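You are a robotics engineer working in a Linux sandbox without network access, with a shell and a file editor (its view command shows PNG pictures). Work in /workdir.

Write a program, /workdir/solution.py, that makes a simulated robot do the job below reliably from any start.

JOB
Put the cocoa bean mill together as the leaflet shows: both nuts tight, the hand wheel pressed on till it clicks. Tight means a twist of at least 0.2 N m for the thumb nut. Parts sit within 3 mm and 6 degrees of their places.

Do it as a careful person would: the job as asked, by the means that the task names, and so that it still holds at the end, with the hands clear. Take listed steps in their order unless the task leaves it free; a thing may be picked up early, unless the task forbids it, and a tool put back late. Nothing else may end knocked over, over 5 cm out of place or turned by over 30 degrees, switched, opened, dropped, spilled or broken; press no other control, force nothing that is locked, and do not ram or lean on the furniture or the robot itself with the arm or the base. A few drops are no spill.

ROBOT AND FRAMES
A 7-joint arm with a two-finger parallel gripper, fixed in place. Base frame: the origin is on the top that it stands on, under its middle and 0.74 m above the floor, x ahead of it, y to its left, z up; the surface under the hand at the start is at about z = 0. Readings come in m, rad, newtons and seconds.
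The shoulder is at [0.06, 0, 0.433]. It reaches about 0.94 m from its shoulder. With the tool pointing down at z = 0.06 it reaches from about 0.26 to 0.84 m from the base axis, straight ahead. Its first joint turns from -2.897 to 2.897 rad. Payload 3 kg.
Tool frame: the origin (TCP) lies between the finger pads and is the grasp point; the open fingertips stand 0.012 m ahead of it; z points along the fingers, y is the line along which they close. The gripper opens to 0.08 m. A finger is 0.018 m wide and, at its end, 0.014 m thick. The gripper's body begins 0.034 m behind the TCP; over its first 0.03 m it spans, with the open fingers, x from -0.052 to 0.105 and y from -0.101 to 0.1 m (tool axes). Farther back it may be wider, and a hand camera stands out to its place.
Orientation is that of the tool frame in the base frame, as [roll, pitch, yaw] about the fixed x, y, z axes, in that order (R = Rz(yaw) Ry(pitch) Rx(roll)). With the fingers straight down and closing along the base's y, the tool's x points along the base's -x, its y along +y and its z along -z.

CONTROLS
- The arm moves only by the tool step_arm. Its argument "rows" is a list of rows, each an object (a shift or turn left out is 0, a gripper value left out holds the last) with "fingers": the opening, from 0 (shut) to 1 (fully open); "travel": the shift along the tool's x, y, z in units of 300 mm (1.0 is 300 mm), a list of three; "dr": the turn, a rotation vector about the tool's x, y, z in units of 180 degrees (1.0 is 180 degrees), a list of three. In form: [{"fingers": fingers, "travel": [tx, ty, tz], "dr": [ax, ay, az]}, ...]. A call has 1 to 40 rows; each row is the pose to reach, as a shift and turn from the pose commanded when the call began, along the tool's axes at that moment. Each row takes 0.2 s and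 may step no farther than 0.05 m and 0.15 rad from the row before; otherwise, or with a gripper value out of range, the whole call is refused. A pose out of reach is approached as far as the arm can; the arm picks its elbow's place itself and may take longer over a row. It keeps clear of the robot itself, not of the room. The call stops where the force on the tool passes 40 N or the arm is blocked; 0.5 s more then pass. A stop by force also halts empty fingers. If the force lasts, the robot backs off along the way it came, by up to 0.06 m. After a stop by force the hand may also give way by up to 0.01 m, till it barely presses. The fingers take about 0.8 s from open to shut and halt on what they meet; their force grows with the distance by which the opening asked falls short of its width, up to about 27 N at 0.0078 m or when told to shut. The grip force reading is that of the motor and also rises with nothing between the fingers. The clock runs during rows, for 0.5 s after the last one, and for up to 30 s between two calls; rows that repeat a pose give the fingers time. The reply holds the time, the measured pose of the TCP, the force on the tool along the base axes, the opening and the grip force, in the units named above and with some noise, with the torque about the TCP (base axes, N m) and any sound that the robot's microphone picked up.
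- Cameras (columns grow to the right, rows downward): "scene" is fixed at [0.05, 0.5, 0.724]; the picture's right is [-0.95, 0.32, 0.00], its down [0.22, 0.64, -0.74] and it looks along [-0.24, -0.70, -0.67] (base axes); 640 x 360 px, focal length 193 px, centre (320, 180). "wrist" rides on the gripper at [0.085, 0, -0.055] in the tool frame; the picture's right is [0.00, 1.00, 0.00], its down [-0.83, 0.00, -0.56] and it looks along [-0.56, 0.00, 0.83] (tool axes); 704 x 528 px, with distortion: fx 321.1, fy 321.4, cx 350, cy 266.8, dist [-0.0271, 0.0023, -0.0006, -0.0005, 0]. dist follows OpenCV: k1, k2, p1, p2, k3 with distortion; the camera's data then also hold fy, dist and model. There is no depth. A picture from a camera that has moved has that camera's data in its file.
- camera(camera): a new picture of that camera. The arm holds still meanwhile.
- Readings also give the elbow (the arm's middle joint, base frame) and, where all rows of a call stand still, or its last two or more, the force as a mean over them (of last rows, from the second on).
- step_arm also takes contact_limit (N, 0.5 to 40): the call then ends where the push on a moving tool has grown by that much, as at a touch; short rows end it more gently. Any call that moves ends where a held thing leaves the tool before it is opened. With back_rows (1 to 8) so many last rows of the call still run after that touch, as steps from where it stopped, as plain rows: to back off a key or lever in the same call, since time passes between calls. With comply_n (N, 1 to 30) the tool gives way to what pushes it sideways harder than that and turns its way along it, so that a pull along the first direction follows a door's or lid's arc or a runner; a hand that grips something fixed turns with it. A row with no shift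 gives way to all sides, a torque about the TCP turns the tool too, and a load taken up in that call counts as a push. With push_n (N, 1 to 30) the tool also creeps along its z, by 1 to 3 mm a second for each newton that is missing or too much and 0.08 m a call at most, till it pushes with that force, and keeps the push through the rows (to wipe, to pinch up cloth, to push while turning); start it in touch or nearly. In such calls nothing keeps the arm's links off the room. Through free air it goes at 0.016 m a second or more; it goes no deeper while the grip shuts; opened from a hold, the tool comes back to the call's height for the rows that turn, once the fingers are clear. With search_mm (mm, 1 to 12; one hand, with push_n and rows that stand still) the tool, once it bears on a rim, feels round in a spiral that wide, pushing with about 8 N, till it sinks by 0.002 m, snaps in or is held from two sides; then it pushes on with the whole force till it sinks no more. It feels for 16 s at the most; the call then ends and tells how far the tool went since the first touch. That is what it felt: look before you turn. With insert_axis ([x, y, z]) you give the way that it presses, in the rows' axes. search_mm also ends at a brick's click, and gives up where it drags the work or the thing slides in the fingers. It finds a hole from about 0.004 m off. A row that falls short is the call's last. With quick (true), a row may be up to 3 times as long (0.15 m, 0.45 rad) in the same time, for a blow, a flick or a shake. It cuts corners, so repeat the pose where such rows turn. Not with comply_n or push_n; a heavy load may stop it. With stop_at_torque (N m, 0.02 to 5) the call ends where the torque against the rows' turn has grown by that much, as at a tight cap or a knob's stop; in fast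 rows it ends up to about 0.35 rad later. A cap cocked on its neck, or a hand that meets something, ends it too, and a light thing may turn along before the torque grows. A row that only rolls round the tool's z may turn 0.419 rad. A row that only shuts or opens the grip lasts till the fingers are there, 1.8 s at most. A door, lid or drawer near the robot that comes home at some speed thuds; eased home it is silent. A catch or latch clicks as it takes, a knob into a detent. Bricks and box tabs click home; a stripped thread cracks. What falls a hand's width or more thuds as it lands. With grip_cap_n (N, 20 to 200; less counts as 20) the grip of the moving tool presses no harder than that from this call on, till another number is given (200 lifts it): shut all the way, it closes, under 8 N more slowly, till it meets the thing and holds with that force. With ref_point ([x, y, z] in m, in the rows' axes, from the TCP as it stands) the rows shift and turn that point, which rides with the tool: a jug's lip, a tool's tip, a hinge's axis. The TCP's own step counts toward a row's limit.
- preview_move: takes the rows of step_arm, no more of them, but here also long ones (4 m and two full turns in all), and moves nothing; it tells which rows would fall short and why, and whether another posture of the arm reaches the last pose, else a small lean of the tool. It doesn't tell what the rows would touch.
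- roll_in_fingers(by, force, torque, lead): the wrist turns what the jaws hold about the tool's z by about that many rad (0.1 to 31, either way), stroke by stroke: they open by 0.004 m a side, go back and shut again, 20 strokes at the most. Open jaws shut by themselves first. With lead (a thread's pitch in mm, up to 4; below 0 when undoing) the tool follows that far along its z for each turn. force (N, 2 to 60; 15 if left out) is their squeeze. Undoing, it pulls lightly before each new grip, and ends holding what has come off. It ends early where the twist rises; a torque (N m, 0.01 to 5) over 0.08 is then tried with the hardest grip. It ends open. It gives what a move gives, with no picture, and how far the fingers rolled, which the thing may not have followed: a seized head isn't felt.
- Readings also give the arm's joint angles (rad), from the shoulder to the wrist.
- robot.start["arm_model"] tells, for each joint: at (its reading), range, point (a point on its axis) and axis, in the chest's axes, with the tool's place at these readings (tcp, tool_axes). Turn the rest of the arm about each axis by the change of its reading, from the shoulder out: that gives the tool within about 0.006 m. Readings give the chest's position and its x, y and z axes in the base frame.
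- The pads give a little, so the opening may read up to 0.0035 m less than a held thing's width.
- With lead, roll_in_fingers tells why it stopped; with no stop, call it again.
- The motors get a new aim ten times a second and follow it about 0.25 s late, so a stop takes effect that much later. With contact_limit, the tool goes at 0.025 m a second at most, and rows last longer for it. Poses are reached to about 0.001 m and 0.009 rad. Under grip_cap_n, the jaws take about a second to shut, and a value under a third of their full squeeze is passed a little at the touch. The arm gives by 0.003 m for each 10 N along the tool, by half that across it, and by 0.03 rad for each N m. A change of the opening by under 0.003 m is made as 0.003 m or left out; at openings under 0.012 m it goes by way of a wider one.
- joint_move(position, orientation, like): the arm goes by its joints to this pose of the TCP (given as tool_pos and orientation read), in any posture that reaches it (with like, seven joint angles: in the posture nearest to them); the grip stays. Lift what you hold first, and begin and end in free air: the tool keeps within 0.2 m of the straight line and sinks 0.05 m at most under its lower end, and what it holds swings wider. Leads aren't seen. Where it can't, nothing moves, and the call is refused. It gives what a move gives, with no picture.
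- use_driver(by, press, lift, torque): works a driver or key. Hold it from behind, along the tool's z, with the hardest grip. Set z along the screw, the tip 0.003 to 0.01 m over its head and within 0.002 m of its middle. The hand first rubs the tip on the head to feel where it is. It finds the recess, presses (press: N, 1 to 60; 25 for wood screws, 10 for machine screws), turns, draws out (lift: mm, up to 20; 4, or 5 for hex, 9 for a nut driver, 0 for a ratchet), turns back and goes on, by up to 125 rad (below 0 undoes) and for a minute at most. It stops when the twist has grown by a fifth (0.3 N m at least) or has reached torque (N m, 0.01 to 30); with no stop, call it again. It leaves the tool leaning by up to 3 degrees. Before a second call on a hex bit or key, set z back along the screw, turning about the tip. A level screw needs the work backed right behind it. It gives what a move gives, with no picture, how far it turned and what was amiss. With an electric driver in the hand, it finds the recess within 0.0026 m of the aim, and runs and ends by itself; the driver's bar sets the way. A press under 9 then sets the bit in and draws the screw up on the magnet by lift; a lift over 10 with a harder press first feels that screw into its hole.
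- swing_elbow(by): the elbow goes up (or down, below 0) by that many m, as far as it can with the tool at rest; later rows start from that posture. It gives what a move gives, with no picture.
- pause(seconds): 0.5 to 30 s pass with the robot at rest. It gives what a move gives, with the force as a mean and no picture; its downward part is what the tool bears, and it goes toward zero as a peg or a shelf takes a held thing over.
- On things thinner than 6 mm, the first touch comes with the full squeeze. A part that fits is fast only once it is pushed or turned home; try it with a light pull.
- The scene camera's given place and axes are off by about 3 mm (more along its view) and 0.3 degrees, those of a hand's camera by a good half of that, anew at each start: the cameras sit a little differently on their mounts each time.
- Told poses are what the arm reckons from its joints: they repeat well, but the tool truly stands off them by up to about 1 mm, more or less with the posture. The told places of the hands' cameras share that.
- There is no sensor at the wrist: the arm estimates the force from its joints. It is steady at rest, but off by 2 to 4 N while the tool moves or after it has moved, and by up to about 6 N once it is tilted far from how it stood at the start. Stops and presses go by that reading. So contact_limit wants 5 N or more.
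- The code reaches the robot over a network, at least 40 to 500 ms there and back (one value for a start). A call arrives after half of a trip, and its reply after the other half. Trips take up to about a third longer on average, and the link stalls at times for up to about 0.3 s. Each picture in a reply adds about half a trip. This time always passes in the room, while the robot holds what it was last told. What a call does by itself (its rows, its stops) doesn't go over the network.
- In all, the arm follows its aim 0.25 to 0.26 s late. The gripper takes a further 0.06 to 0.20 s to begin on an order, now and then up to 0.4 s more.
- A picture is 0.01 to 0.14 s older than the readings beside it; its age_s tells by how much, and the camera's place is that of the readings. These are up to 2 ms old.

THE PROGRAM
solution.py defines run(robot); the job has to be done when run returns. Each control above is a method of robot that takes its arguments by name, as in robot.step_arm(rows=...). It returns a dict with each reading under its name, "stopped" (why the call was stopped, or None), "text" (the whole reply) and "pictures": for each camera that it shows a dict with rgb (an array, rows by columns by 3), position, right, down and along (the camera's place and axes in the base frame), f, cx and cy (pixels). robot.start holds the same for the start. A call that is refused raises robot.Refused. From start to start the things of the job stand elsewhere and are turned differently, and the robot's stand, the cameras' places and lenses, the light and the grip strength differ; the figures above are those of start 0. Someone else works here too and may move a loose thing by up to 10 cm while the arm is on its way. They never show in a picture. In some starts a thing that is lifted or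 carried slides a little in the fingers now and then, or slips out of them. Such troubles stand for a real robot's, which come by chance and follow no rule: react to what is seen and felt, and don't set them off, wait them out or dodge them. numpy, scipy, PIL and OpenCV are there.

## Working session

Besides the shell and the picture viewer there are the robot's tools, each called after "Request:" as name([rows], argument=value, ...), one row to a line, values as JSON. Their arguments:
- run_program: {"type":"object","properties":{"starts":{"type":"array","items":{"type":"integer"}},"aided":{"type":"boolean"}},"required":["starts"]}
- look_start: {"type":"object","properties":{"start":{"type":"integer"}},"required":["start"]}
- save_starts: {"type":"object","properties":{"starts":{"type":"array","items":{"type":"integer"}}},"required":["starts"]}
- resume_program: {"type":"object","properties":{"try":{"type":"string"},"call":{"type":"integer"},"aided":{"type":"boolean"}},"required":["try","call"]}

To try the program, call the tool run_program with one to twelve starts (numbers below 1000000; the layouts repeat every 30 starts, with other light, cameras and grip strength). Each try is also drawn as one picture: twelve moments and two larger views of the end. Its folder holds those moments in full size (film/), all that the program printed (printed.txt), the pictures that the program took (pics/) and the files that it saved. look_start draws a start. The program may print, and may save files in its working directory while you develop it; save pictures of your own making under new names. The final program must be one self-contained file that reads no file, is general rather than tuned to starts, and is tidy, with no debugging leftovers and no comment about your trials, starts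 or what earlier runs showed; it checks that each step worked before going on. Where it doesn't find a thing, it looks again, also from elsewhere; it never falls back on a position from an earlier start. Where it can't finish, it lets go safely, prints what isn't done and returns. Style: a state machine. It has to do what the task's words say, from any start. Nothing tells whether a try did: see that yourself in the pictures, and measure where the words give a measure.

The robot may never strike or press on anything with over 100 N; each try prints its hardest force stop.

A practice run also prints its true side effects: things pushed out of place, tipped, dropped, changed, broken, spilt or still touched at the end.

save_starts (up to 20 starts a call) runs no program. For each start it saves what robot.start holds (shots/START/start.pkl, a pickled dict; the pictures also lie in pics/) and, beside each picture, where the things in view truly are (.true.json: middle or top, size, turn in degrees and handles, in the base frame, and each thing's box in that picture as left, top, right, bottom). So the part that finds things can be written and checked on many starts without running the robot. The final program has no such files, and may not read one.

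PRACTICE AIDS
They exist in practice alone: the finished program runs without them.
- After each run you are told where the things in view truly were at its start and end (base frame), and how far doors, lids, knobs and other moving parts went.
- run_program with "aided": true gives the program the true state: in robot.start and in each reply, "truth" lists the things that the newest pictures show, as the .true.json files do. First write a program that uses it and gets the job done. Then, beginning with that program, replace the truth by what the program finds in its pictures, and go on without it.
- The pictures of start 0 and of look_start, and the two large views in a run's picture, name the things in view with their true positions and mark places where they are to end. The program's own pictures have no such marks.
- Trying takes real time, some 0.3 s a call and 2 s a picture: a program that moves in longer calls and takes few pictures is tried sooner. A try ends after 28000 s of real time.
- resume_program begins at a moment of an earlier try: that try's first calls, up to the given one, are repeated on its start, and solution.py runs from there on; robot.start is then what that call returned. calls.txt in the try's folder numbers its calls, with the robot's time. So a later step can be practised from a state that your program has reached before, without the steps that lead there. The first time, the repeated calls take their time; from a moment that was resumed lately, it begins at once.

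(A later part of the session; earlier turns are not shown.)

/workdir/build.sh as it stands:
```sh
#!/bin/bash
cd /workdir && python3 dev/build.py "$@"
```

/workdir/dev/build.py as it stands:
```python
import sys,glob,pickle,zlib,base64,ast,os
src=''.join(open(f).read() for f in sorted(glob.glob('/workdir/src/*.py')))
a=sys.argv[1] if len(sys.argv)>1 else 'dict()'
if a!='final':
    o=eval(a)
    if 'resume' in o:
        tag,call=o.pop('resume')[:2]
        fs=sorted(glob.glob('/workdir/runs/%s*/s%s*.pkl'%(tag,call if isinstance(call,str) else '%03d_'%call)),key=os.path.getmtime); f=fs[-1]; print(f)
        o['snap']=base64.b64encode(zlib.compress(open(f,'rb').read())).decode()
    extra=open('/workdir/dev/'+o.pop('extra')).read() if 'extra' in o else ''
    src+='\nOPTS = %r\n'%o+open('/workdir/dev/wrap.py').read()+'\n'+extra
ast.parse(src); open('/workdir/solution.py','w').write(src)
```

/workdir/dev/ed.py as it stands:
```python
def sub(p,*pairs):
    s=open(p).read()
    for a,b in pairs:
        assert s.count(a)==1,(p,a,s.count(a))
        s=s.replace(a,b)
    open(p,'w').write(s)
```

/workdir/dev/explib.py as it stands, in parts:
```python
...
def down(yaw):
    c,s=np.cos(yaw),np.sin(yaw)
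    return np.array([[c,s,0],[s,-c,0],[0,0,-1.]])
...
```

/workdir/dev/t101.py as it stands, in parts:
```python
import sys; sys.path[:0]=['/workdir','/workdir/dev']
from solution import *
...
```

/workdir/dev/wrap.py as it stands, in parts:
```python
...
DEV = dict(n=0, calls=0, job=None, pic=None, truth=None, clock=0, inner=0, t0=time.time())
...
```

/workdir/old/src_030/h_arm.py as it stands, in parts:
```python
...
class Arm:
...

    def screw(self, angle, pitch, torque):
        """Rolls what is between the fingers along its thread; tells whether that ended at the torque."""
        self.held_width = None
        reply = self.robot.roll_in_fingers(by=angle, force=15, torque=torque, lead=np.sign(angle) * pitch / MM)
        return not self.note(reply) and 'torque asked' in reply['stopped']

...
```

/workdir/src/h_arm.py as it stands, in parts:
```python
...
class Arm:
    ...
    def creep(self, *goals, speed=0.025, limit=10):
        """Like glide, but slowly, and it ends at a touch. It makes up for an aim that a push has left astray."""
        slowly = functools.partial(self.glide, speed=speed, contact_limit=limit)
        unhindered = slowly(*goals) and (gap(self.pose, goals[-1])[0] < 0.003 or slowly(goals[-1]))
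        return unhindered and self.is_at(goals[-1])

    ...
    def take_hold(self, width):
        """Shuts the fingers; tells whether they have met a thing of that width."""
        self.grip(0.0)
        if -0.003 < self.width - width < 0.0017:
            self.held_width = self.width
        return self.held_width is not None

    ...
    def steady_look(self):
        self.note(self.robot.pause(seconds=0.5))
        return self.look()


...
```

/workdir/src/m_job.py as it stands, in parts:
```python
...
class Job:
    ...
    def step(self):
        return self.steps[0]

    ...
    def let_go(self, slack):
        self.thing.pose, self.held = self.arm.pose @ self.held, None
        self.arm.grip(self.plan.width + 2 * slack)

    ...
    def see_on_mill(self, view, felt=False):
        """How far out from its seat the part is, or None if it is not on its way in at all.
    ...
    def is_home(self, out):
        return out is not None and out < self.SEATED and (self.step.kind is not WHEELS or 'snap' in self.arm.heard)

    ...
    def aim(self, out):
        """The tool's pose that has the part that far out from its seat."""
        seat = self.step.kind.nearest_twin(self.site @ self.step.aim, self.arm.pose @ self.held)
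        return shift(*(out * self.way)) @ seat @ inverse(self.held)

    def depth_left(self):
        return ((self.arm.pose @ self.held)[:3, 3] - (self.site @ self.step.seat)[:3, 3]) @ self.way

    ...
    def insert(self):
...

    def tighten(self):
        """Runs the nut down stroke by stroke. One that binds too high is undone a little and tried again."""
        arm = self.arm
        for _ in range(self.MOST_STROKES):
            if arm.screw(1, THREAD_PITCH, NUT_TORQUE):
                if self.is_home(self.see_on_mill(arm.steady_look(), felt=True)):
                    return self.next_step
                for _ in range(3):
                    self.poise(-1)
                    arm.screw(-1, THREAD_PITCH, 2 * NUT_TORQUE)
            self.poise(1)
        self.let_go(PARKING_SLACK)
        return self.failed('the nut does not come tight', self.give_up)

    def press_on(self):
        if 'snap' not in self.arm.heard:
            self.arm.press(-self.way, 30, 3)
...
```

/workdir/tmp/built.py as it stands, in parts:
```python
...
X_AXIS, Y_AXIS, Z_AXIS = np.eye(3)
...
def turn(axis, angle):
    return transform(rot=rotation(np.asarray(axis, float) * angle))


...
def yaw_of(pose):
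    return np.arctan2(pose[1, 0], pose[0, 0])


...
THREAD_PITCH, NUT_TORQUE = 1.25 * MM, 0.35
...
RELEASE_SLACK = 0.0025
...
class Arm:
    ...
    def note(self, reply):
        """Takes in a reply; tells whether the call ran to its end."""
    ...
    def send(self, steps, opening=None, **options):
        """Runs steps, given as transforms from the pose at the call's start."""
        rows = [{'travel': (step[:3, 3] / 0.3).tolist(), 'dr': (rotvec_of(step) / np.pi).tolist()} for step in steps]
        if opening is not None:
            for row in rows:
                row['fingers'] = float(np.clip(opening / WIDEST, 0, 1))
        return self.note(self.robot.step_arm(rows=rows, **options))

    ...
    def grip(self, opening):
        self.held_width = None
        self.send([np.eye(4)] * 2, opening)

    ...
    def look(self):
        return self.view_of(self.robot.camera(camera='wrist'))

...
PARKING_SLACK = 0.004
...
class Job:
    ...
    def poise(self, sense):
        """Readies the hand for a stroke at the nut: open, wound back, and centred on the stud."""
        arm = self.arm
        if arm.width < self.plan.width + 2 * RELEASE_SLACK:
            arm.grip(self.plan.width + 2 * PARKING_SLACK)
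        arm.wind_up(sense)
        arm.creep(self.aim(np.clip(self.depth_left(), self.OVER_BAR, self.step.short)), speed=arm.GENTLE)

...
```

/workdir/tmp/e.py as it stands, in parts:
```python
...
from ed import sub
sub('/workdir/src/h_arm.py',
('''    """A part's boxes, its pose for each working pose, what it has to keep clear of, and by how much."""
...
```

```bash
cd /workdir && grep -v step_arm runs/033_start143/log.txt | cut -c1-300
```

```text
[_exp] left thumb nut t=0 #249 real 0 
>> start t 414 q [-1.27  0.73  0.66  2.17 -0.91  0.55 -2.44] yaw -35 [([0.099, 0.114], 0.107, -169.0)]
   #255 roll_in_fingers {'by': 4.6, 'force': 15, 'torque': 0.35, 'lead': 1.25} -> [-50.9    0.15 113.8 ] F[-0.4 -0.9 -0.7] w41.4 fingers rolled: 4.608 | strokes: 2
>> roll t 423 q [-0.19  0.6  -0.28  2.22  0.46  0.38  1.22] yaw 61 [([0.099, 0.114], 0.106, -73.0)]
   #259 roll_in_fingers {'by': 4.6, 'force': 15, 'torque': 0.35, 'lead': 1.25} -> [-50.9    0.25 113.5 ] F[-1.   0.4 -1. ] w38.7 fingers rolled: 4.608 | strokes: 2
>> roll t 438 q [-0.06  0.63 -0.4   2.2   0.61  0.42  1.41] yaw 44 [([0.098, 0.113], 0.105, 22.0)]
   #263 roll_in_fingers {'by': 4.6, 'force': 15, 'torque': 0.35, 'lead': 1.25} -> [-51.4   -0.35 112.2 ] F[ 0.  -0.6 -0.1] w40.8 fingers rolled: 4.608 | strokes: 2
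>> roll t 452 q [-0.02  0.64 -0.43  2.2   0.65  0.42  1.49] yaw 38 [([0.097, 0.112], 0.104, 118.0)]
   #267 roll_in_fingers {'by': 4.6, 'force': 15, 'torque': 0.35, 'lead': 1.25} -> [-50.7    0.25 111.3 ] F[-1.2  0.9 -0.1] w41.4 fingers rolled: 4.608 | strokes: 2
>> roll t 466 q [-0.01  0.65 -0.45  2.19  0.66  0.44  1.51] yaw 37 [([0.096, 0.111], 0.103, -146.0)]
   #271 roll_in_fingers {'by': 4.6, 'force': 15, 'torque': 0.35, 'lead': 1.25} -> [-51.1   -0.05 111.  ] F[-0.8 -1.8 -1.2] w41.4 fingers rolled: 4.608 | strokes: 2
>> roll t 481 q [ 0.    0.65 -0.45  2.19  0.67  0.44  1.5 ] yaw 37 [([0.095, 0.11], 0.102, -49.0)]
   #275 roll_in_fingers {'by': 4.6, 'force': 15, 'torque': 0.35, 'lead': 1.25} -> [-50.9    0.25 111.  ] F[-1.5 -1.4 -1.8] w40.8 fingers rolled: 4.608 | strokes: 2
>> roll t 495 q [ 0.01  0.66 -0.46  2.19  0.68  0.45  1.51] yaw 36 [([0.094, 0.109], 0.101, 49.0)]
   #279 roll_in_fingers {'by': 4.6, 'force': 15, 'torque': 0.35, 'lead': 1.25} -> [-51.2    0.05 110.  ] F[ 0.3 -0.6  0. ] w38.7 fingers rolled: 4.608 | strokes: 2
>> roll t 510 q [ 0.01  0.66 -0.46  2.19  0.7   0.43  1.5 ] yaw 36 [([0.093, 0.108], 0.101, 148.0)]
   #283 roll_in_fingers {'by': 4.6, 'force': 15, 'torque': 0.35, 'lead': 1.25} -> [-51.1   -0.05 110.9 ] F[ 0.1 -0.8 -0.3] w39.6 fingers rolled: 4.608 | strokes: 2
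>> roll t 524 q [ 0.01  0.66 -0.46  2.19  0.7   0.44  1.51] yaw 35 [([0.092, 0.107], 0.1, -121.0)]
   #287 roll_in_fingers {'by': 4.6, 'force': 15, 'torque': 0.35, 'lead': 1.25} -> [-51.5   -0.85 110.6 ] F[ 0.  -0.8 -0.3] w40.2 fingers rolled: 4.608 | strokes: 2
>> roll t 541 q [ 0.01  0.66 -0.46  2.19  0.7   0.44  1.51] yaw 35 [([0.092, 0.107], 0.099, 177.0)]
   #291 roll_in_fingers {'by': 4.6, 'force': 15, 'torque': 0.35, 'lead': 1.25} -> [-50.6    0.15 111.5 ] F[-0.4 -0.2 -0.2] w40.2 fingers rolled: 4.608 | strokes: 2
>> roll t 557 q [ 0.02  0.66 -0.47  2.19  0.7   0.45  1.52] yaw 35 [([0.092, 0.107], 0.099, 174.0)]
   #295 roll_in_fingers {'by': 4.6, 'force': 15, 'torque': 0.35, 'lead': 1.25} -> [-50.4   -0.15 111.2 ] F[ 0.  -1.3 -0.2] w40.5 fingers rolled: 4.608 | strokes: 3
>> roll t 582 q [ 0.02  0.66 -0.47  2.19  0.69  0.45  1.51] yaw 36 [([0.092, 0.107], 0.099, 173.0)]
   #299 roll_in_fingers {'by': 4.6, 'force': 15, 'torque': 0.35, 'lead': 1.25} -> [-51.1   -0.25 111.5 ] F[0.  0.  0.2] w40.2 fingers rolled: 4.608 | strokes: 4
>> roll t 608 q [ 0.02  0.66 -0.47  2.19  0.69  0.45  1.48] yaw 37 [([0.092, 0.107], 0.099, 172.0)]
   #303 roll_in_fingers {'by': 4.6, 'force': 15, 'torque': 0.35, 'lead': 1.25} -> [-49.4    1.55 111.2 ] F[-0.9 -0.8 -0.1] w41.1 fingers rolled: 4.608 | strokes: 4
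>> roll t 634 q [ 0.04  0.67 -0.5   2.18  0.72  0.47  1.59] yaw 30 [([0.092, 0.107], 0.099, 172.0)]
   #307 roll_in_fingers {'by': 31, 'force': 15, 'torque': 0.35, 'lead': 1.25} -> [-51.2   -0.45 111.2 ] F[-0.1  0.4 -0.6] w40.5 fingers rolled: 7.313 | strokes: 5 | stopped: the twist at the wrist rose to the torque asked for
>> long t 679 q [-0.07  0.63 -0.4   2.2   0.63  0.42  1.15] yaw 58 [([0.092, 0.107], 0.099, 170.0)]
   #311 roll_in_fingers {'by': 31, 'force': 15, 'torque': 0.35, 'lead': 1.25} -> [-51.     0.15 111.2 ] F[-0.2  0.6 -0.4] w40.8 fingers rolled: 5.952 | strokes: 6 | stopped: the twist at the wrist rose to the torque asked for
>> long t 723 q [-0.54  0.57  0.01  2.24 -0.    0.33 -0.69] yaw -171 [([0.092, 0.107], 0.099, 170.0)]
```

```bash
cd /workdir && cat > dev/x_roll.py <<'E'
def _exp(self):
    arm, plan = self.arm, self.plan
    np.set_printoptions(precision=2)
    def tell(tag):
        arm.look()
        nuts = [t for t in (DEV['truth'] or []) if 'nut' in str(t.get('name')) and t['centre'][2] > 0.05]
        print('>>', tag, 't %.0f' % DEV['clock'], 'q', arm.q, 'yaw %.0f' % np.degrees(yaw_of(arm.pose)), [(t['foot_top_z'], t['centre'][2], t['yaw']) for t in nuts])
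    self.held = plan.held
    tell('start')
    arm.grip(plan.width + 2 * PARKING_SLACK)
    print(arm.robot.preview_move(rows=[{'dr': [0, 0, -0.83]}])['text'])
    for i in range(3):
        arm.send([turn(Z_AXIS, a) for a in np.linspace(0, -1.5, 6)[1:]])
        tell('back')
    for i in range(2):
        self.poise(1)
        tell('poised')
        r = arm.robot.roll_in_fingers(by=31, force=15, torque=0.35, lead=1.25); arm.note(r)
        tell('long')
Job.exp = _exp
E
./build.sh "dict(verbose=1, limit=2400, resume=('030_start143','249_tighten'), renote=1, state='exp', extra='x_roll.py')"
```

```text
/workdir/runs/030_start143/s249_tighten.pkl
```

Request:
resume_program(try="030_start143", call=257, aided=true)

```text
start 143: the program ran to its end; ended at 702 s after 19 calls; force stops 0; side effects: none; picture: runs/034_start143/film.png
truly, at the start (base frame, m): brass bearing block middle [0.756, -0.47, 0.009], turned -85.0 degrees; clamp bar middle [0.715, -0.05, 0.006], turned -127.0 degrees; brass bearing block middle [0.615, -0.393, 0.009], turned -103.0 degrees; clamp bar middle [0.561, -0.143, 0.006], turned -25.0 degrees; drive roller middle [0.748, -0.246, 0.027], turned 98.0 degrees; idle roller middle [0.765, -0.311, 0.027], turned 98.0 degrees; bean hopper middle [0.232, -0.076, 0.054], turned -97.0 degrees; nib pan middle [0.218, -0.353, 0.015], turned 142.0 degrees; thumb nut middle [0.588, -0.345, 0.008], turned -173.0 degrees; thumb nut middle [0.329, -0.25, 0.008], turned -7.0 degrees; hand wheel middle [0.026, -0.307, 0.015], turned 42.0 degrees; roller rest middle [0.761, -0.277, 0.015], turned -172.0 degrees
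truly, at the end (base frame, m): brass bearing block middle [0.419, -0.268, 0.071], turned -180.0 degrees; clamp bar middle [0.419, -0.268, 0.086], turned -180.0 degrees; brass bearing block middle [0.522, -0.268, 0.071], turned 0.0 degrees; clamp bar middle [0.522, -0.268, 0.086], turned -1.0 degrees; drive roller middle [0.461, -0.249, 0.075], turned 90.0 degrees; idle roller middle [0.47, -0.287, 0.075], turned 90.0 degrees; bean hopper middle [0.232, -0.076, 0.054], turned -97.0 degrees; nib pan middle [0.218, -0.353, 0.015], turned 142.0 degrees; thumb nut middle [0.521, -0.268, 0.099], turned 172.0 degrees; thumb nut middle [0.329, -0.25, 0.008], turned -7.0 degrees; hand wheel middle [0.026, -0.307, 0.015], turned 42.0 degrees; roller rest middle [0.761, -0.277, 0.015], turned -172.0 degrees; leaflet middle [0.475, -0.589, 0.133], turned 179.0 degrees
[_exp] left thumb nut t=0 #249 real 0
```

```bash
cd /workdir && cat runs/034_start143/log.txt | cut -c1-400
```

```text
[_exp] left thumb nut t=0 #249 real 0 
>> start t 0 q [ 0.61  1.15 -1.09  2.12  1.41  0.96  2.09] yaw -17 [([0.092, 0.107], 0.099, 178.0)]
   #251 step_arm  -> [-50.8   -0.25 111.7 ] F[-0.3 -0.9 -0.6] w35.1 
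every row is in reach
   #253 step_arm  -> [-51.1   -0.35 111.6 ] F[-0.8  0.8 -1.4] w35.1 
>> back t 629 q [ 0.56  1.07 -1.03  2.12  1.34  0.89  0.61] yaw 69 [([0.092, 0.107], 0.099, 178.0)]
   #255 step_arm  -> [-50.9   -0.55 111.6 ] F[-0.4 -0.3 -0.5] w35.1 
>> back t 631 q [ 0.49  0.97 -0.95  2.13  1.25  0.79 -0.87] yaw 155 [([0.092, 0.107], 0.099, 178.0)]
   #257 step_arm  -> [-51.    -0.55 111.7 ] F[-1.2 -0.8  0.7] w35.1 
>> back t 633 q [ 0.37  0.85 -0.82  2.14  1.11  0.66 -2.31] yaw -119 [([0.092, 0.107], 0.099, 178.0)]
   #259 step_arm  -> [-50.5    0.05 111.6 ] F[-0.1 -0.4 -0.4] w35.1 
   #260 step_arm {'contact_limit': 10} -> [-51.4   -0.85 111.7 ] F[ 0.7  0.3 -0.8] w35.1 
>> poised t 635 q [ 0.28  0.79 -0.73  2.15  1.    0.59 -3.02] yaw -75 [([0.092, 0.107], 0.099, 178.0)]
   #262 roll_in_fingers {'by': 31, 'force': 15, 'torque': 0.35, 'lead': 1.25} -> [-51.6    0.05 111.7 ] F[-0.8 -0.6 -0.6] w39.3 fingers rolled: 2.059 | strokes: 3 | stopped: the twist at the wrist rose to the torque asked for
>> long t 653 q [ 0.41  0.89 -0.86  2.13  1.15  0.7  -0.8 ] yaw 154 [([0.092, 0.107], 0.099, 176.0)]
   #264 step_arm  -> [-51.3    0.05 111.4 ] F[-0.6  0.2 -0.7] w39.3 
   #265 step_arm {'contact_limit': 10} -> [-51.8   -0.05 111.8 ] F[-0.2 -0.2 -0.6] w39.3 
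>> poised t 656 q [ 0.12  0.7  -0.57  2.17  0.81  0.5  -2.9 ] yaw -76 [([0.092, 0.107], 0.099, 176.0)]
   #267 roll_in_fingers {'by': 31, 'force': 15, 'torque': 0.35, 'lead': 1.25} -> [-51.1    0.05 113.5 ] F[-0.7  0.  -0.8] w39.0 fingers rolled: 10.14 | strokes: 5 | stopped: the twist at the wrist rose to the torque asked for
>> long t 701 q [ 0.25  0.76 -0.69  2.16  0.95  0.56  0.94] yaw 59 [([0.092, 0.107], 0.099, 172.0)]
```

```bash
cd /workdir && cp old/src_030/{h_arm,m_job,i_kinds}.py src/ && python3 - <<'E'
import sys; sys.path.insert(0,'/workdir/dev')
from ed import sub
sub('/workdir/src/h_arm.py',
('''    def screw(self, angle, pitch, torque):
''','''    def unwind(self):
        """Rolls the hand till the last joint is about midway between its ends."""
        angle = (self.kinematics.low[6] + self.kinematics.high[6]) / 2 - self.q[6]
        self.send([turn(Z_AXIS, part) for part in np.linspace(0, angle, int(abs(angle) / 0.25) + 2)[1:]])

    def screw(self, angle, pitch, torque):
'''))
sub('/workdir/src/m_job.py',
('''    def tighten(self):
        """Centres the hand on the stud and runs the nut down. One that binds too high is undone a little first."""
        arm, plan = self.arm, self.plan
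        self.let_go(PARKING_SLACK)
        self.held = plan.held
        arm.creep(self.aim(self.step.short), speed=arm.GENTLE)
        if not arm.take_hold(plan.width):
            return self.lost
        for _ in range(9):
            if arm.screw(31, THREAD_PITCH, NUT_TORQUE):
                if self.is_home(self.see_on_mill(arm.steady_look(), felt=True)):
                    return self.next_step
                arm.screw(-12, THREAD_PITCH, 2 * NUT_TORQUE)
            if self.depth_left() < self.OVER_BAR:
                arm.creep(self.aim(self.OVER_BAR))
''','''    def poise(self):
        """Readies the hand for turning a nut: open, unwound, and centred on the stud."""
        arm = self.arm
        if arm.width < self.plan.width + 2 * RELEASE_SLACK:
            arm.grip(self.plan.width + 2 * PARKING_SLACK)
        arm.unwind()
        arm.creep(self.aim(np.clip(self.depth_left(), self.OVER_BAR, self.step.short)), speed=arm.GENTLE)

    def tighten(self):
        """Takes the nut anew on its stud and runs it down. One that binds too high is undone a little first."""
        arm, plan = self.arm, self.plan
        self.held = plan.held
        self.poise()
        if not arm.take_hold(plan.width):
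            return self.lost
        for _ in range(9):
            tight = arm.screw(31, THREAD_PITCH, NUT_TORQUE)
            self.poise()
            if tight and self.is_home(self.see_on_mill(arm.steady_look(), felt=True)):
                return self.next_step
            if tight:
                arm.screw(-12, THREAD_PITCH, 2 * NUT_TORQUE)
                self.poise()
'''))
E
./build.sh "dict(verbose=1, limit=2400)"
```

```text
(no output)
```

Request:
run_program(starts=[143,146,147,148,149,150,151,152,153,154,155,156], aided=true)

```text
start 143: the program ran to its end; ended at 972 s after 422 calls; force stops 0; side effects: none; picture: runs/035_start143/film.png
truly, at the start (base frame, m): brass bearing block middle [0.756, -0.47, 0.009], turned -85.0 degrees; clamp bar middle [0.715, -0.05, 0.006], turned -127.0 degrees; brass bearing block middle [0.615, -0.393, 0.009], turned -103.0 degrees; clamp bar middle [0.561, -0.143, 0.006], turned -25.0 degrees; drive roller middle [0.748, -0.246, 0.027], turned 98.0 degrees; idle roller middle [0.765, -0.311, 0.027], turned 98.0 degrees; bean hopper middle [0.232, -0.076, 0.054], turned -97.0 degrees; nib pan middle [0.218, -0.353, 0.015], turned 142.0 degrees; thumb nut middle [0.588, -0.345, 0.008], turned -173.0 degrees; thumb nut middle [0.329, -0.25, 0.008], turned -7.0 degrees; hand wheel middle [0.026, -0.307, 0.015], turned 42.0 degrees; roller rest middle [0.761, -0.277, 0.015], turned -172.0 degrees
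truly, at the end (base frame, m): clamp bar middle [0.419, -0.268, 0.086], turned 180.0 degrees; brass bearing block middle [0.522, -0.268, 0.071], turned 0.0 degrees; clamp bar middle [0.522, -0.268, 0.086], turned 0.0 degrees; drive roller middle [0.462, -0.249, 0.074], turned 90.0 degrees; idle roller middle [0.471, -0.287, 0.074], turned 90.0 degrees; bean hopper middle [0.47, -0.268, 0.098], turned 0.0 degrees; nib pan middle [0.471, -0.258, 0.021], turned -180.0 degrees; thumb nut middle [0.521, -0.268, 0.099], turned 175.0 degrees; thumb nut middle [0.419, -0.268, 0.099], turned -24.0 degrees; hand wheel middle [0.393, -0.249, 0.074], turned 90.0 degrees; roller rest middle [0.761, -0.277, 0.015], turned -172.0 degrees; leaflet middle [0.475, -0.589, 0.133], turned 179.0 degrees
[mislay] bean hopper t=827 #343 real 932 the part is not where it was
[finish]  t=972 #422 real 1077

start 146: the program ran to its end; ended at 1051 s after 408 calls; force stops 0; side effects: none; picture: runs/035_start146/film.png
truly, at the start (base frame, m): brass bearing block middle [0.354, -0.172, 0.009], turned 77.0 degrees; clamp bar middle [0.611, -0.396, 0.006], turned 87.0 degrees; brass bearing block middle [0.442, -0.325, 0.009], turned -148.0 degrees; clamp bar middle [0.506, -0.077, 0.006], turned 58.0 degrees; bean hopper middle [0.632, -0.558, 0.054], turned -26.0 degrees; nib pan middle [0.812, -0.388, 0.015], turned 166.0 degrees; thumb nut middle [0.631, -0.331, 0.008], turned -150.0 degrees; hand wheel middle [0.607, -0.161, 0.015], turned 152.0 degrees; leaflet middle [0.682, 0.055, 0.133], turned -40.0 degrees; roller rest middle [0.309, -0.009, 0.015], turned -81.0 degrees
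truly, at the end (base frame, m): brass bearing block middle [0.493, -0.185, 0.071], turned 135.0 degrees; clamp bar middle [0.565, -0.257, 0.086], turned 135.0 degrees; brass bearing block middle [0.566, -0.257, 0.071], turned 135.0 degrees; clamp bar middle [0.493, -0.185, 0.086], turned -45.0 degrees; drive roller middle [0.522, -0.24, 0.074], turned 45.0 degrees; idle roller middle [0.542, -0.207, 0.074], turned -135.0 degrees; bean hopper middle [0.529, -0.22, 0.098], turned 135.0 degrees; nib pan middle [0.522, -0.227, 0.021], turned -45.0 degrees; thumb nut middle [0.493, -0.184, 0.099], turned -71.0 degrees; thumb nut middle [0.565, -0.257, 0.099], turned 112.0 degrees; hand wheel middle [0.571, -0.289, 0.074], turned -135.0 degrees; leaflet middle [0.682, 0.055, 0.133], turned -40.0 degrees; roller rest middle [0.309, -0.009, 0.015], turned -81.0 degrees
[mislay] nib pan t=944 #360 real 1057 the part is not where it was
[finish]  t=1051 #408 real 1156

start 147: the program ran to its end; ended at 208 s after 119 calls; force stops 0; side effects: none; picture: runs/035_start147/film.png
truly, at the start (base frame, m): brass bearing block middle [0.303, -0.024, 0.009], turned 7.0 degrees; clamp bar middle [0.499, 0.23, 0.006], turned 12.0 degrees; brass bearing block middle [0.807, 0.371, 0.009], turned -112.0 degrees; clamp bar middle [0.491, -0.054, 0.006], turned -175.0 degrees; drive roller middle [0.668, 0.227, 0.027], turned 120.0 degrees; idle roller middle [0.709, 0.174, 0.027], turned 120.0 degrees; bean hopper middle [0.278, -0.307, 0.054], turned -3.0 degrees; nib pan middle [0.346, -0.15, 0.015], turned 99.0 degrees; thumb nut middle [0.424, 0.265, 0.008], turned 88.0 degrees; hand wheel middle [0.332, 0.152, 0.015], turned -172.0 degrees;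 leaflet middle [0.649, -0.145, 0.133], turned -139.0 degrees
truly, at the end (base frame, m): brass bearing block middle [0.487, 0.109, 0.071], turned 45.0 degrees; clamp bar middle [0.499, 0.23, 0.006], turned 12.0 degrees; brass bearing block middle [0.872, 0.413, 0.009], turned -105.0 degrees; drive roller middle [0.668, 0.227, 0.027], turned 120.0 degrees; idle roller middle [0.709, 0.174, 0.027], turned 120.0 degrees; bean hopper middle [0.278, -0.307, 0.054], turned -3.0 degrees; nib pan middle [0.346, -0.15, 0.015], turned 99.0 degrees; hand wheel middle [0.332, 0.152, 0.015], turned -172.0 degrees; roller rest middle [0.692, 0.204, 0.015], turned -150.0 degrees
[mislay] right bearing block t=99 #58 real 117 the part is not where it was
[search] right bearing block t=117 #71 real 142 the hand cannot get at the part or its seat
[search] right bearing block t=139 #83 real 169 the hand cannot get at the part or its seat
[search] right bearing block t=162 #95 real 195 the hand cannot get at the part or its seat
[search] right bearing block t=185 #107 real 222 the hand cannot get at the part or its seat
[give_up] right bearing block t=207 #119 real 242

start 148: the program ran to its end; ended at 1085 s after 457 calls; force stops 0; side effects: none; picture: runs/035_start148/film.png
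truly, at the start (base frame, m): brass bearing block middle [0.4, -0.246, 0.009], turned -1.0 degrees; clamp bar middle [0.613, -0.141, 0.006], turned 179.0 degrees; clamp bar middle [0.499, -0.394, 0.006], turned 105.0 degrees; idle roller middle [0.347, 0.084, 0.027], turned -154.0 degrees; bean hopper middle [0.697, -0.533, 0.054], turned 45.0 degrees; nib pan middle [0.699, -0.297, 0.015], turned -46.0 degrees; thumb nut middle [0.751, -0.379, 0.008], turned -155.0 degrees; thumb nut middle [0.456, -0.306, 0.008], turned 73.0 degrees; hand wheel middle [0.602, -0.473, 0.015], turned 176.0 degrees; roller rest middle [0.317, 0.068, 0.015], turned -64.0 degrees; leaflet middle [0.805, -0.086, 0.133], turned -36.0 degrees
truly, at the end (base frame, m): brass bearing block middle [0.566, -0.257, 0.071], turned 135.0 degrees; clamp bar middle [0.565, -0.257, 0.086], turned 135.0 degrees; brass bearing block middle [0.493, -0.184, 0.071], turned 135.0 degrees; clamp bar middle [0.493, -0.185, 0.086], turned 135.0 degrees; drive roller middle [0.522, -0.24, 0.074], turned 45.0 degrees; idle roller middle [0.543, -0.207, 0.074], turned 45.0 degrees; bean hopper middle [0.529, -0.221, 0.098], turned 135.0 degrees; nib pan middle [0.522, -0.228, 0.021], turned -45.0 degrees; thumb nut middle [0.565, -0.257, 0.099], turned -127.0 degrees; thumb nut middle [0.493, -0.184, 0.099], turned 63.0 degrees; hand wheel middle [0.571, -0.289, 0.074], turned 45.0 degrees; leaflet middle [0.805, -0.086, 0.133], turned -36.0 degrees
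[finish]  t=1085 #457 real 1204

start 149: the program ran to its end; ended at 1046 s after 388 calls; force stops 0; side effects: none; picture: runs/035_start149/film.png
truly, at the start (base frame, m): brass bearing block middle [0.146, -0.423, 0.009], turned -99.0 degrees; clamp bar middle [0.17, -0.297, 0.006], turned 177.0 degrees; brass bearing block middle [0.357, -0.559, 0.009], turned -7.0 degrees; clamp bar middle [0.32, -0.303, 0.006], turned 14.0 degrees; drive roller middle [0.238, -0.127, 0.027], turned -171.0 degrees; idle roller middle [0.302, -0.108, 0.027], turned -171.0 degrees; bean hopper middle [0.3, -0.838, 0.054], turned -135.0 degrees; nib pan middle [0.239, -0.7, 0.015], turned -98.0 degrees; thumb nut middle [0.412, -0.51, 0.008], turned 16.0 degrees; thumb nut middle [0.089, -0.75, 0.008], turned -126.0 degrees; hand wheel middle [0.118, -0.636, 0.015], turned 27.0 degrees; leaflet middle [0.605, -0.55, 0.133], turned -90.0 degrees; roller rest middle [0.268, -0.113, 0.015], turned -81.0 degrees
truly, at the end (base frame, m): brass bearing block middle [0.268, -0.43, 0.071], turned 90.0 degrees; clamp bar middle [0.268, -0.532, 0.086], turned -90.0 degrees; brass bearing block middle [0.268, -0.532, 0.071], turned -90.0 degrees; clamp bar middle [0.268, -0.429, 0.086], turned 90.0 degrees; drive roller middle [0.249, -0.489, 0.074], turned 0.0 degrees; idle roller middle [0.286, -0.48, 0.074], turned 0.0 degrees; bean hopper middle [0.268, -0.48, 0.098], turned 90.0 degrees; nib pan middle [0.258, -0.48, 0.021], turned -90.0 degrees; thumb nut middle [0.268, -0.429, 0.099], turned -38.0 degrees; thumb nut middle [0.268, -0.531, 0.099], turned -122.0 degrees; hand wheel middle [0.249, -0.558, 0.074], turned 180.0 degrees; roller rest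 middle [0.268, -0.112, 0.015], turned -81.0 degrees; leaflet middle [0.605, -0.55, 0.133], turned -90.0 degrees
[finish]  t=1045 #388 real 1108

start 150: the program ran to its end; ended at 977 s after 414 calls; force stops 0; side effects: none; picture: runs/035_start150/film.png
truly, at the start (base frame, m): brass bearing block middle [0.352, -0.122, 0.009], turned -173.0 degrees; clamp bar middle [0.54, 0.017, 0.006], turned 151.0 degrees; brass bearing block middle [0.271, -0.062, 0.009], turned 96.0 degrees; clamp bar middle [0.491, -0.257, 0.006], turned -115.0 degrees; drive roller middle [0.275, 0.079, 0.027], turned -113.0 degrees; idle roller middle [0.292, 0.144, 0.027], turned -113.0 degrees; bean hopper middle [0.728, -0.461, 0.054], turned 165.0 degrees; nib pan middle [0.76, -0.239, 0.015], turned 35.0 degrees; thumb nut middle [0.639, -0.114, 0.008], turned 38.0 degrees; thumb nut middle [0.566, -0.035, 0.008], turned -17.0 degrees; hand wheel middle [0.638, -0.284, 0.015], turned 40.0 degrees; leaflet middle [0.631, 0.169, 0.133], turned -40.0 degrees; roller rest middle [0.279, 0.112, 0.015], turned -23.0 degrees
truly, at the end (base frame, m): brass bearing block middle [0.53, -0.151, 0.071], turned -45.0 degrees; clamp bar middle [0.458, -0.078, 0.086], turned -45.0 degrees; brass bearing block middle [0.457, -0.079, 0.071], turned 135.0 degrees; clamp bar middle [0.53, -0.151, 0.086], turned -45.0 degrees; drive roller middle [0.486, -0.134, 0.074], turned 45.0 degrees; idle roller middle [0.506, -0.101, 0.074], turned 45.0 degrees; bean hopper middle [0.494, -0.114, 0.098], turned -45.0 degrees; nib pan middle [0.487, -0.122, 0.021], turned -45.0 degrees; thumb nut middle [0.458, -0.078, 0.099], turned 26.0 degrees; thumb nut middle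 [0.53, -0.151, 0.099], turned 85.0 degrees; hand wheel middle [0.535, -0.183, 0.074], turned -135.0 degrees; leaflet middle [0.631, 0.169, 0.133], turned -40.0 degrees; roller rest middle [0.279, 0.112, 0.015], turned -23.0 degrees
[mislay] right clamp bar t=309 #188 real 348 the part is not where it was
[finish]  t=977 #414 real 1070

start 151: the program ran to its end; ended at 906 s after 396 calls; force stops 0; side effects: none; picture: runs/035_start151/film.png
truly, at the start (base frame, m): brass bearing block middle [0.574, 0.059, 0.009], turned -38.0 degrees; clamp bar middle [0.487, -0.03, 0.006], turned 63.0 degrees; brass bearing block middle [0.376, 0.316, 0.009], turned -49.0 degrees; clamp bar middle [0.285, 0.318, 0.006], turned -144.0 degrees; drive roller middle [0.309, -0.045, 0.027], turned -24.0 degrees; idle roller middle [0.245, -0.026, 0.027], turned -24.0 degrees; bean hopper middle [0.812, 0.419, 0.054], turned 32.0 degrees; nib pan middle [0.476, 0.428, 0.015], turned -52.0 degrees; thumb nut middle [0.351, 0.143, 0.008], turned 47.0 degrees; thumb nut middle [0.597, 0.246, 0.008], turned -32.0 degrees; hand wheel middle [0.554, 0.169, 0.015], turned -14.0 degrees; roller rest middle [0.276, -0.04, 0.015], turned 66.0 degrees
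truly, at the end (base frame, m): brass bearing block middle [0.433, 0.246, 0.071], turned -135.0 degrees; clamp bar middle [0.431, 0.245, 0.086], turned 45.0 degrees; brass bearing block middle [0.505, 0.318, 0.071], turned -135.0 degrees; clamp bar middle [0.504, 0.318, 0.086], turned 45.0 degrees; drive roller middle [0.488, 0.274, 0.074], turned -45.0 degrees; idle roller middle [0.455, 0.294, 0.074], turned 135.0 degrees; bean hopper middle [0.469, 0.282, 0.098], turned -135.0 degrees; nib pan middle [0.475, 0.274, 0.021], turned 45.0 degrees; thumb nut middle [0.504, 0.317, 0.099], turned 40.0 degrees; thumb nut middle [0.432, 0.245, 0.099], turned -101.0 degrees; hand wheel middle [0.537, 0.324, 0.074], turned 135.0 degrees; leaflet middle [0.243, 0.51, 0.133], turned 41.0 degrees
[finish]  t=906 #396 real 1012

start 152: the program ran to its end; ended at 1015 s after 440 calls; force stops 0; side effects: none; picture: runs/035_start152/film.png
truly, at the start (base frame, m): brass bearing block middle [0.468, 0.097, 0.009], turned 88.0 degrees; clamp bar middle [0.527, 0.039, 0.006], turned -72.0 degrees; brass bearing block middle [0.292, -0.106, 0.009], turned 93.0 degrees; clamp bar middle [0.187, 0.172, 0.006], turned -12.0 degrees; drive roller middle [0.262, 0.055, 0.027], turned -54.0 degrees; idle roller middle [0.216, 0.103, 0.027], turned -54.0 degrees; bean hopper middle [0.715, 0.477, 0.054], turned 74.0 degrees; nib pan middle [0.555, 0.322, 0.015], turned -101.0 degrees; thumb nut middle [0.671, 0.206, 0.008], turned 141.0 degrees; thumb nut middle [0.478, 0.418, 0.008], turned -85.0 degrees; hand wheel middle [0.525, 0.172, 0.015], turned 12.0 degrees; roller rest middle [0.236, 0.075, 0.015], turned 36.0 degrees
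truly, at the end (base frame, m): brass bearing block middle [0.433, 0.247, 0.071], turned 45.0 degrees; clamp bar middle [0.361, 0.175, 0.086], turned -135.0 degrees; brass bearing block middle [0.361, 0.174, 0.071], turned -135.0 degrees; clamp bar middle [0.433, 0.247, 0.086], turned 45.0 degrees; drive roller middle [0.417, 0.203, 0.074], turned -45.0 degrees; idle roller middle [0.384, 0.224, 0.074], turned -45.0 degrees; bean hopper middle [0.398, 0.211, 0.098], turned -135.0 degrees; nib pan middle [0.405, 0.204, 0.021], turned 45.0 degrees; thumb nut middle [0.433, 0.247, 0.099], turned 140.0 degrees; thumb nut middle [0.361, 0.175, 0.099], turned -166.0 degrees; hand wheel middle [0.466, 0.253, 0.074], turned -45.0 degrees; roller rest middle [0.236, 0.075, 0.015], turned 36.0 degrees; leaflet middle [0.185, 0.44, 0.133], turned 45.0 degrees
[back_off] left thumb nut t=388 #240 real 426 the fingers missed the part
[finish]  t=1015 #440 real 1090

start 153: the program ran to its end; ended at 930 s after 392 calls; force stops 0; side effects: none; picture: runs/035_start153/film.png
truly, at the start (base frame, m): brass bearing block middle [0.51, 0.41, 0.009], turned -79.0 degrees; brass bearing block middle [0.475, 0.064, 0.009], turned -8.0 degrees; drive roller middle [0.245, 0.256, 0.027], turned -97.0 degrees; bean hopper middle [0.841, 0.388, 0.054], turned -150.0 degrees; nib pan middle [0.387, 0.403, 0.015], turned 98.0 degrees; thumb nut middle [0.682, 0.357, 0.008], turned 85.0 degrees; thumb nut middle [0.53, 0.125, 0.008], turned 18.0 degrees; hand wheel middle [0.643, 0.241, 0.015], turned 138.0 degrees; roller rest middle [0.239, 0.289, 0.015], turned -7.0 degrees
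truly, at the end (base frame, m): clamp bar middle [0.429, 0.268, 0.086], turned 0.0 degrees; brass bearing block middle [0.429, 0.268, 0.071], turned -180.0 degrees; clamp bar middle [0.531, 0.268, 0.086], turned -180.0 degrees; drive roller middle [0.489, 0.249, 0.074], turned -90.0 degrees; idle roller middle [0.48, 0.287, 0.074], turned -90.0 degrees; bean hopper middle [0.481, 0.268, 0.098], turned 0.0 degrees; nib pan middle [0.48, 0.258, 0.021], turned 0.0 degrees; thumb nut middle [0.531, 0.268, 0.099], turned 65.0 degrees; thumb nut middle [0.429, 0.268, 0.099], turned 8.0 degrees; hand wheel middle [0.558, 0.249, 0.074], turned -90.0 degrees; roller rest middle [0.239, 0.289, 0.015], turned -6.0 degrees; leaflet middle [0.5, 0.583, 0.133], turned -3.0 degrees
[finish]  t=930 #392 real 1059

start 154: the program ran to its end; ended at 1096 s after 476 calls; force stops 0; side effects: none; picture: runs/035_start154/film.png
truly, at the start (base frame, m): brass bearing block middle [0.437, 0.225, 0.009], turned 156.0 degrees; clamp bar middle [0.105, 0.552, 0.006], turned -28.0 degrees; brass bearing block middle [0.259, 0.515, 0.009], turned 65.0 degrees; clamp bar middle [0.34, 0.545, 0.006], turned 60.0 degrees; drive roller middle [0.256, 0.706, 0.027], turned 172.0 degrees; idle roller middle [0.323, 0.706, 0.027], turned 172.0 degrees; bean hopper middle [0.313, -0.052, 0.054], turned 65.0 degrees; nib pan middle [0.397, 0.103, 0.015], turned -59.0 degrees; thumb nut middle [0.427, 0.389, 0.008], turned -75.0 degrees; hand wheel middle [0.238, 0.236, 0.015], turned -121.0 degrees; leaflet middle [0.594, 0.39, 0.133], turned -91.0 degrees
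truly, at the end (base frame, m): clamp bar middle [0.268, 0.421, 0.086], turned -90.0 degrees; brass bearing block middle [0.268, 0.421, 0.071], turned -90.0 degrees; clamp bar middle [0.269, 0.32, 0.086], turned 90.0 degrees; drive roller middle [0.249, 0.362, 0.074], turned 180.0 degrees; idle roller middle [0.286, 0.371, 0.074], turned 180.0 degrees; bean hopper middle [0.268, 0.37, 0.098], turned 90.0 degrees; nib pan middle [0.258, 0.37, 0.021], turned -90.0 degrees; thumb nut middle [0.268, 0.421, 0.099], turned -73.0 degrees; thumb nut middle [0.268, 0.319, 0.099], turned -42.0 degrees; hand wheel middle [0.249, 0.293, 0.074], turned 180.0 degrees; roller rest middle [0.289, 0.71, 0.015], turned -98.0 degrees; leaflet middle [0.594, 0.39, 0.133], turned -91.0 degrees
[mislay] right bearing block t=160 #91 real 196 the part slipped from the fingers
[back_out] bean hopper t=1000 #428 real 1156 the part does not go in
[finish]  t=1095 #476 real 1254

start 155: the program ran to its end; ended at 1158 s after 548 calls; force stops 0; side effects: none; picture: runs/035_start155/film.png
truly, at the start (base frame, m): brass bearing block middle [0.135, 0.672, 0.009], turned 39.0 degrees; clamp bar middle [0.153, 0.437, 0.006], turned -169.0 degrees; brass bearing block middle [0.356, 0.602, 0.009], turned -7.0 degrees; clamp bar middle [0.225, 0.64, 0.006], turned -76.0 degrees; drive roller middle [0.234, 0.747, 0.027], turned -165.0 degrees; idle roller middle [0.295, 0.772, 0.027], turned -165.0 degrees; bean hopper middle [0.351, 0.367, 0.054], turned -62.0 degrees; nib pan middle [0.042, 0.391, 0.015], turned -158.0 degrees; thumb nut middle [0.19, 0.224, 0.008], turned 156.0 degrees; hand wheel middle [0.349, 0.11, 0.015], turned 95.0 degrees
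truly, at the end (base frame, m): clamp bar middle [0.268, 0.419, 0.086], turned 90.0 degrees; brass bearing block middle [0.268, 0.521, 0.071], turned -90.0 degrees; clamp bar middle [0.268, 0.521, 0.086], turned -90.0 degrees; drive roller middle [0.249, 0.462, 0.074], turned -180.0 degrees; idle roller middle [0.287, 0.47, 0.074], turned -180.0 degrees; bean hopper middle [0.269, 0.471, 0.098], turned -90.0 degrees; nib pan middle [0.258, 0.469, 0.021], turned -90.0 degrees; thumb nut middle [0.268, 0.521, 0.099], turned -103.0 degrees; thumb nut middle [0.268, 0.419, 0.099], turned 112.0 degrees; hand wheel middle [0.25, 0.392, 0.074], turned -180.0 degrees; roller rest middle [0.262, 0.764, 0.015], turned -75.0 degrees; leaflet middle [0.582, 0.575, 0.133], turned -91.0 degrees
[mislay] right thumb nut t=577 #279 real 655 the part slipped from the fingers
[mislay] right thumb nut t=616 #304 real 692 the part slipped from the fingers
[mislay] bean hopper t=1012 #472 real 1115 the part slipped from the fingers
[finish]  t=1157 #548 real 1260

start 156: the program ran to its end; ended at 1047 s after 401 calls; force stops 0; side effects: none; picture: runs/035_start156/film.png
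truly, at the start (base frame, m): brass bearing block middle [0.353, 0.166, 0.009], turned -73.0 degrees; brass bearing block middle [0.402, 0.095, 0.009], turned 46.0 degrees; clamp bar middle [0.319, 0.259, 0.006], turned -12.0 degrees; bean hopper middle [0.745, 0.367, 0.054], turned 31.0 degrees; nib pan middle [0.609, 0.095, 0.015], turned 27.0 degrees; thumb nut middle [0.367, 0.411, 0.008], turned -166.0 degrees; thumb nut middle [0.4, 0.34, 0.008], turned 78.0 degrees; hand wheel middle [0.63, 0.24, 0.015], turned -16.0 degrees
truly, at the end (base frame, m): clamp bar middle [0.429, 0.268, 0.086], turned 0.0 degrees; brass bearing block middle [0.429, 0.268, 0.071], turned 180.0 degrees; clamp bar middle [0.531, 0.268, 0.086], turned 180.0 degrees; drive roller middle [0.489, 0.249, 0.074], turned 90.0 degrees; idle roller middle [0.48, 0.287, 0.074], turned -90.0 degrees; bean hopper middle [0.48, 0.268, 0.098], turned 0.0 degrees; nib pan middle [0.48, 0.258, 0.021], turned 0.0 degrees; thumb nut middle [0.429, 0.268, 0.099], turned -177.0 degrees; thumb nut middle [0.531, 0.268, 0.099], turned 19.0 degrees; hand wheel middle [0.558, 0.249, 0.074], turned -90.0 degrees; roller rest middle [0.138, 0.311, 0.015], turned -22.0 degrees; leaflet middle [0.468, 0.559, 0.133], turned 0.0 degrees
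[finish]  t=1047 #401 real 1146
```

```bash
cd /workdir && grep -v '^   #' runs/035_start147/log.txt | cut -c1-250 | sed -n 20,70p; cat dev/snap.py; ls runs/035_start147 | grep '^s'
```

```text
   p012 see_mill 0.56 n1150 at [ 0.3 -0.3 -0.1] moved [-0.  -0.2 -0. ] rot [-0. -0. -0.]
[insert] left bearing block t=72 #44 real 84 
   depth left 0.8
[release] left bearing block t=77 #45 real 93 
[check] left bearing block t=79 #46 real 95 
   p013 see_mill 0.48 n1396 at [ 0.1 -0.2 -0.3] moved [-0.1  0.1 -0.2] rot [0.1 0.  0.1]
   p013 see_on_mill 0.68 n272 at [-51.4  -0.7  62.7] moved [-0.5 -0.3  1.2] rot [-0.3 -0.2 -0.1]
[next_step] left bearing block t=80 #48 real 97 
[choose] right bearing block t=83 #50 real 99 
   plan bearing block at [-462.4   40.2    0. ] tilt 0 w16 o33 lean 25 cost 5.2 -> PARK [-236.6 -199.9   29.2] lean 15 cost 1.8
[approach] right bearing block t=83 #50 real 103 
   p014 see_thing 0.48 n300 at [-463.5   39.     0. ] moved [-1.1 -1.2  0. ] rot [0. 0. 0.]
   p014 see_thing 0.47 n302 at [-463.4   38.8    0.2] moved [ 0.1 -0.2  0.2] rot [0. 0. 0.]
   p015 see_thing 0.00 n361 at [-463.5   39.     0. ] moved [-0.  0.  0.] rot [ 0.  0. -0.]
   p015 see_thing 0.00 n361 at [-463.5   39.     0. ] moved [-0.  0.  0.] rot [ 0.  0. -0.]
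[mislay] right bearing block t=99 #58 real 117 the part is not where it was
[search] right bearing block t=101 #59 real 118 
   leads ['[-537.5   56.2    8. ]', '[-509.3   28.3   33. ]']
[inspect] right bearing block t=104 #62 real 122 
   found bearing block at [-538.6   54.5    8. ] up [0.0, 0.0, 1.0]
[choose] right bearing block t=117 #71 real 135 
[search] right bearing block t=117 #71 real 142 the hand cannot get at the part or its seat
   leads ['[-537.7   54.8    8. ]', '[-516.3   41.    33. ]']
[inspect] right bearing block t=129 #74 real 150 
   found bearing block at [-538.5   54.6    8. ] up [0.0, 0.0, 1.0]
[choose] right bearing block t=139 #83 real 161 
[search] right bearing block t=139 #83 real 169 the hand cannot get at the part or its seat
   leads ['[-538.5   55.2    8. ]']
[inspect] right bearing block t=152 #86 real 177 
   found bearing block at [-538.4   54.5    8. ] up [0.0, 0.0, 1.0]
[choose] right bearing block t=162 #95 real 188 
[search] right bearing block t=162 #95 real 195 the hand cannot get at the part or its seat
   leads ['[-537.6   55.5    8. ]']
[inspect] right bearing block t=175 #98 real 204 
   found bearing block at [-538.5   54.5    8. ] up [0.0, 0.0, 1.0]
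[choose] right bearing block t=185 #107 real 215 
[search] right bearing block t=185 #107 real 222 the hand cannot get at the part or its seat
   leads ['[-538.6   55.5    8. ]']
[inspect] right bearing block t=198 #110 real 230 
   found bearing block at [-538.5   54.4    8. ] up [0.0, 0.0, 1.0]
[choose] right bearing block t=207 #119 real 242 
[give_up] right bearing block t=207 #119 real 242 
Not done: right bearing block, drive roller, idle roller, left clamp bar, right clamp bar, left thumb nut, right thumb nut, hand wheel, bean hopper, nib pan ().
from show import *
exec(open('/workdir/dev/wrap.py').read().split('class Spy')[0].replace("np.set_printoptions(suppress=True, precision=1, linewidth=200)",""))
class Spy: pass
def snap(tag,name):
    S=pickle.load(open(glob.glob(rd(tag)+'s%s*.pkl'%name)[0],'rb')); j=unplain(S['job'],{}); DEV['job']=j
    fresh=leaflet_steps(); j.steps[:]=[[f for f in fresh if f.name==s.name][0] for s in j.steps]; return j
s000_find_mill.pkl
s003_calibrate.pkl
s003_find_leaflet.pkl
s015_survey.pkl
s025_approach.pkl
s025_choose.pkl
s032_pick.pkl
s034_carry.pkl
s038_line_up.pkl
s044_insert.pkl
s045_release.pkl
s046_check.pkl
s048_next_step.pkl
s050_approach.pkl
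s050_choose.pkl
s058_mislay.pkl
s059_search.pkl
s062_inspect.pkl
s071_choose.pkl
s071_search.pkl
s074_inspect.pkl
s083_choose.pkl
s083_search.pkl
s086_inspect.pkl
s095_choose.pkl
s095_search.pkl
s098_inspect.pkl
s107_choose.pkl
s107_search.pkl
s110_inspect.pkl
s119_choose.pkl
s119_give_up.pkl
solution.py
```

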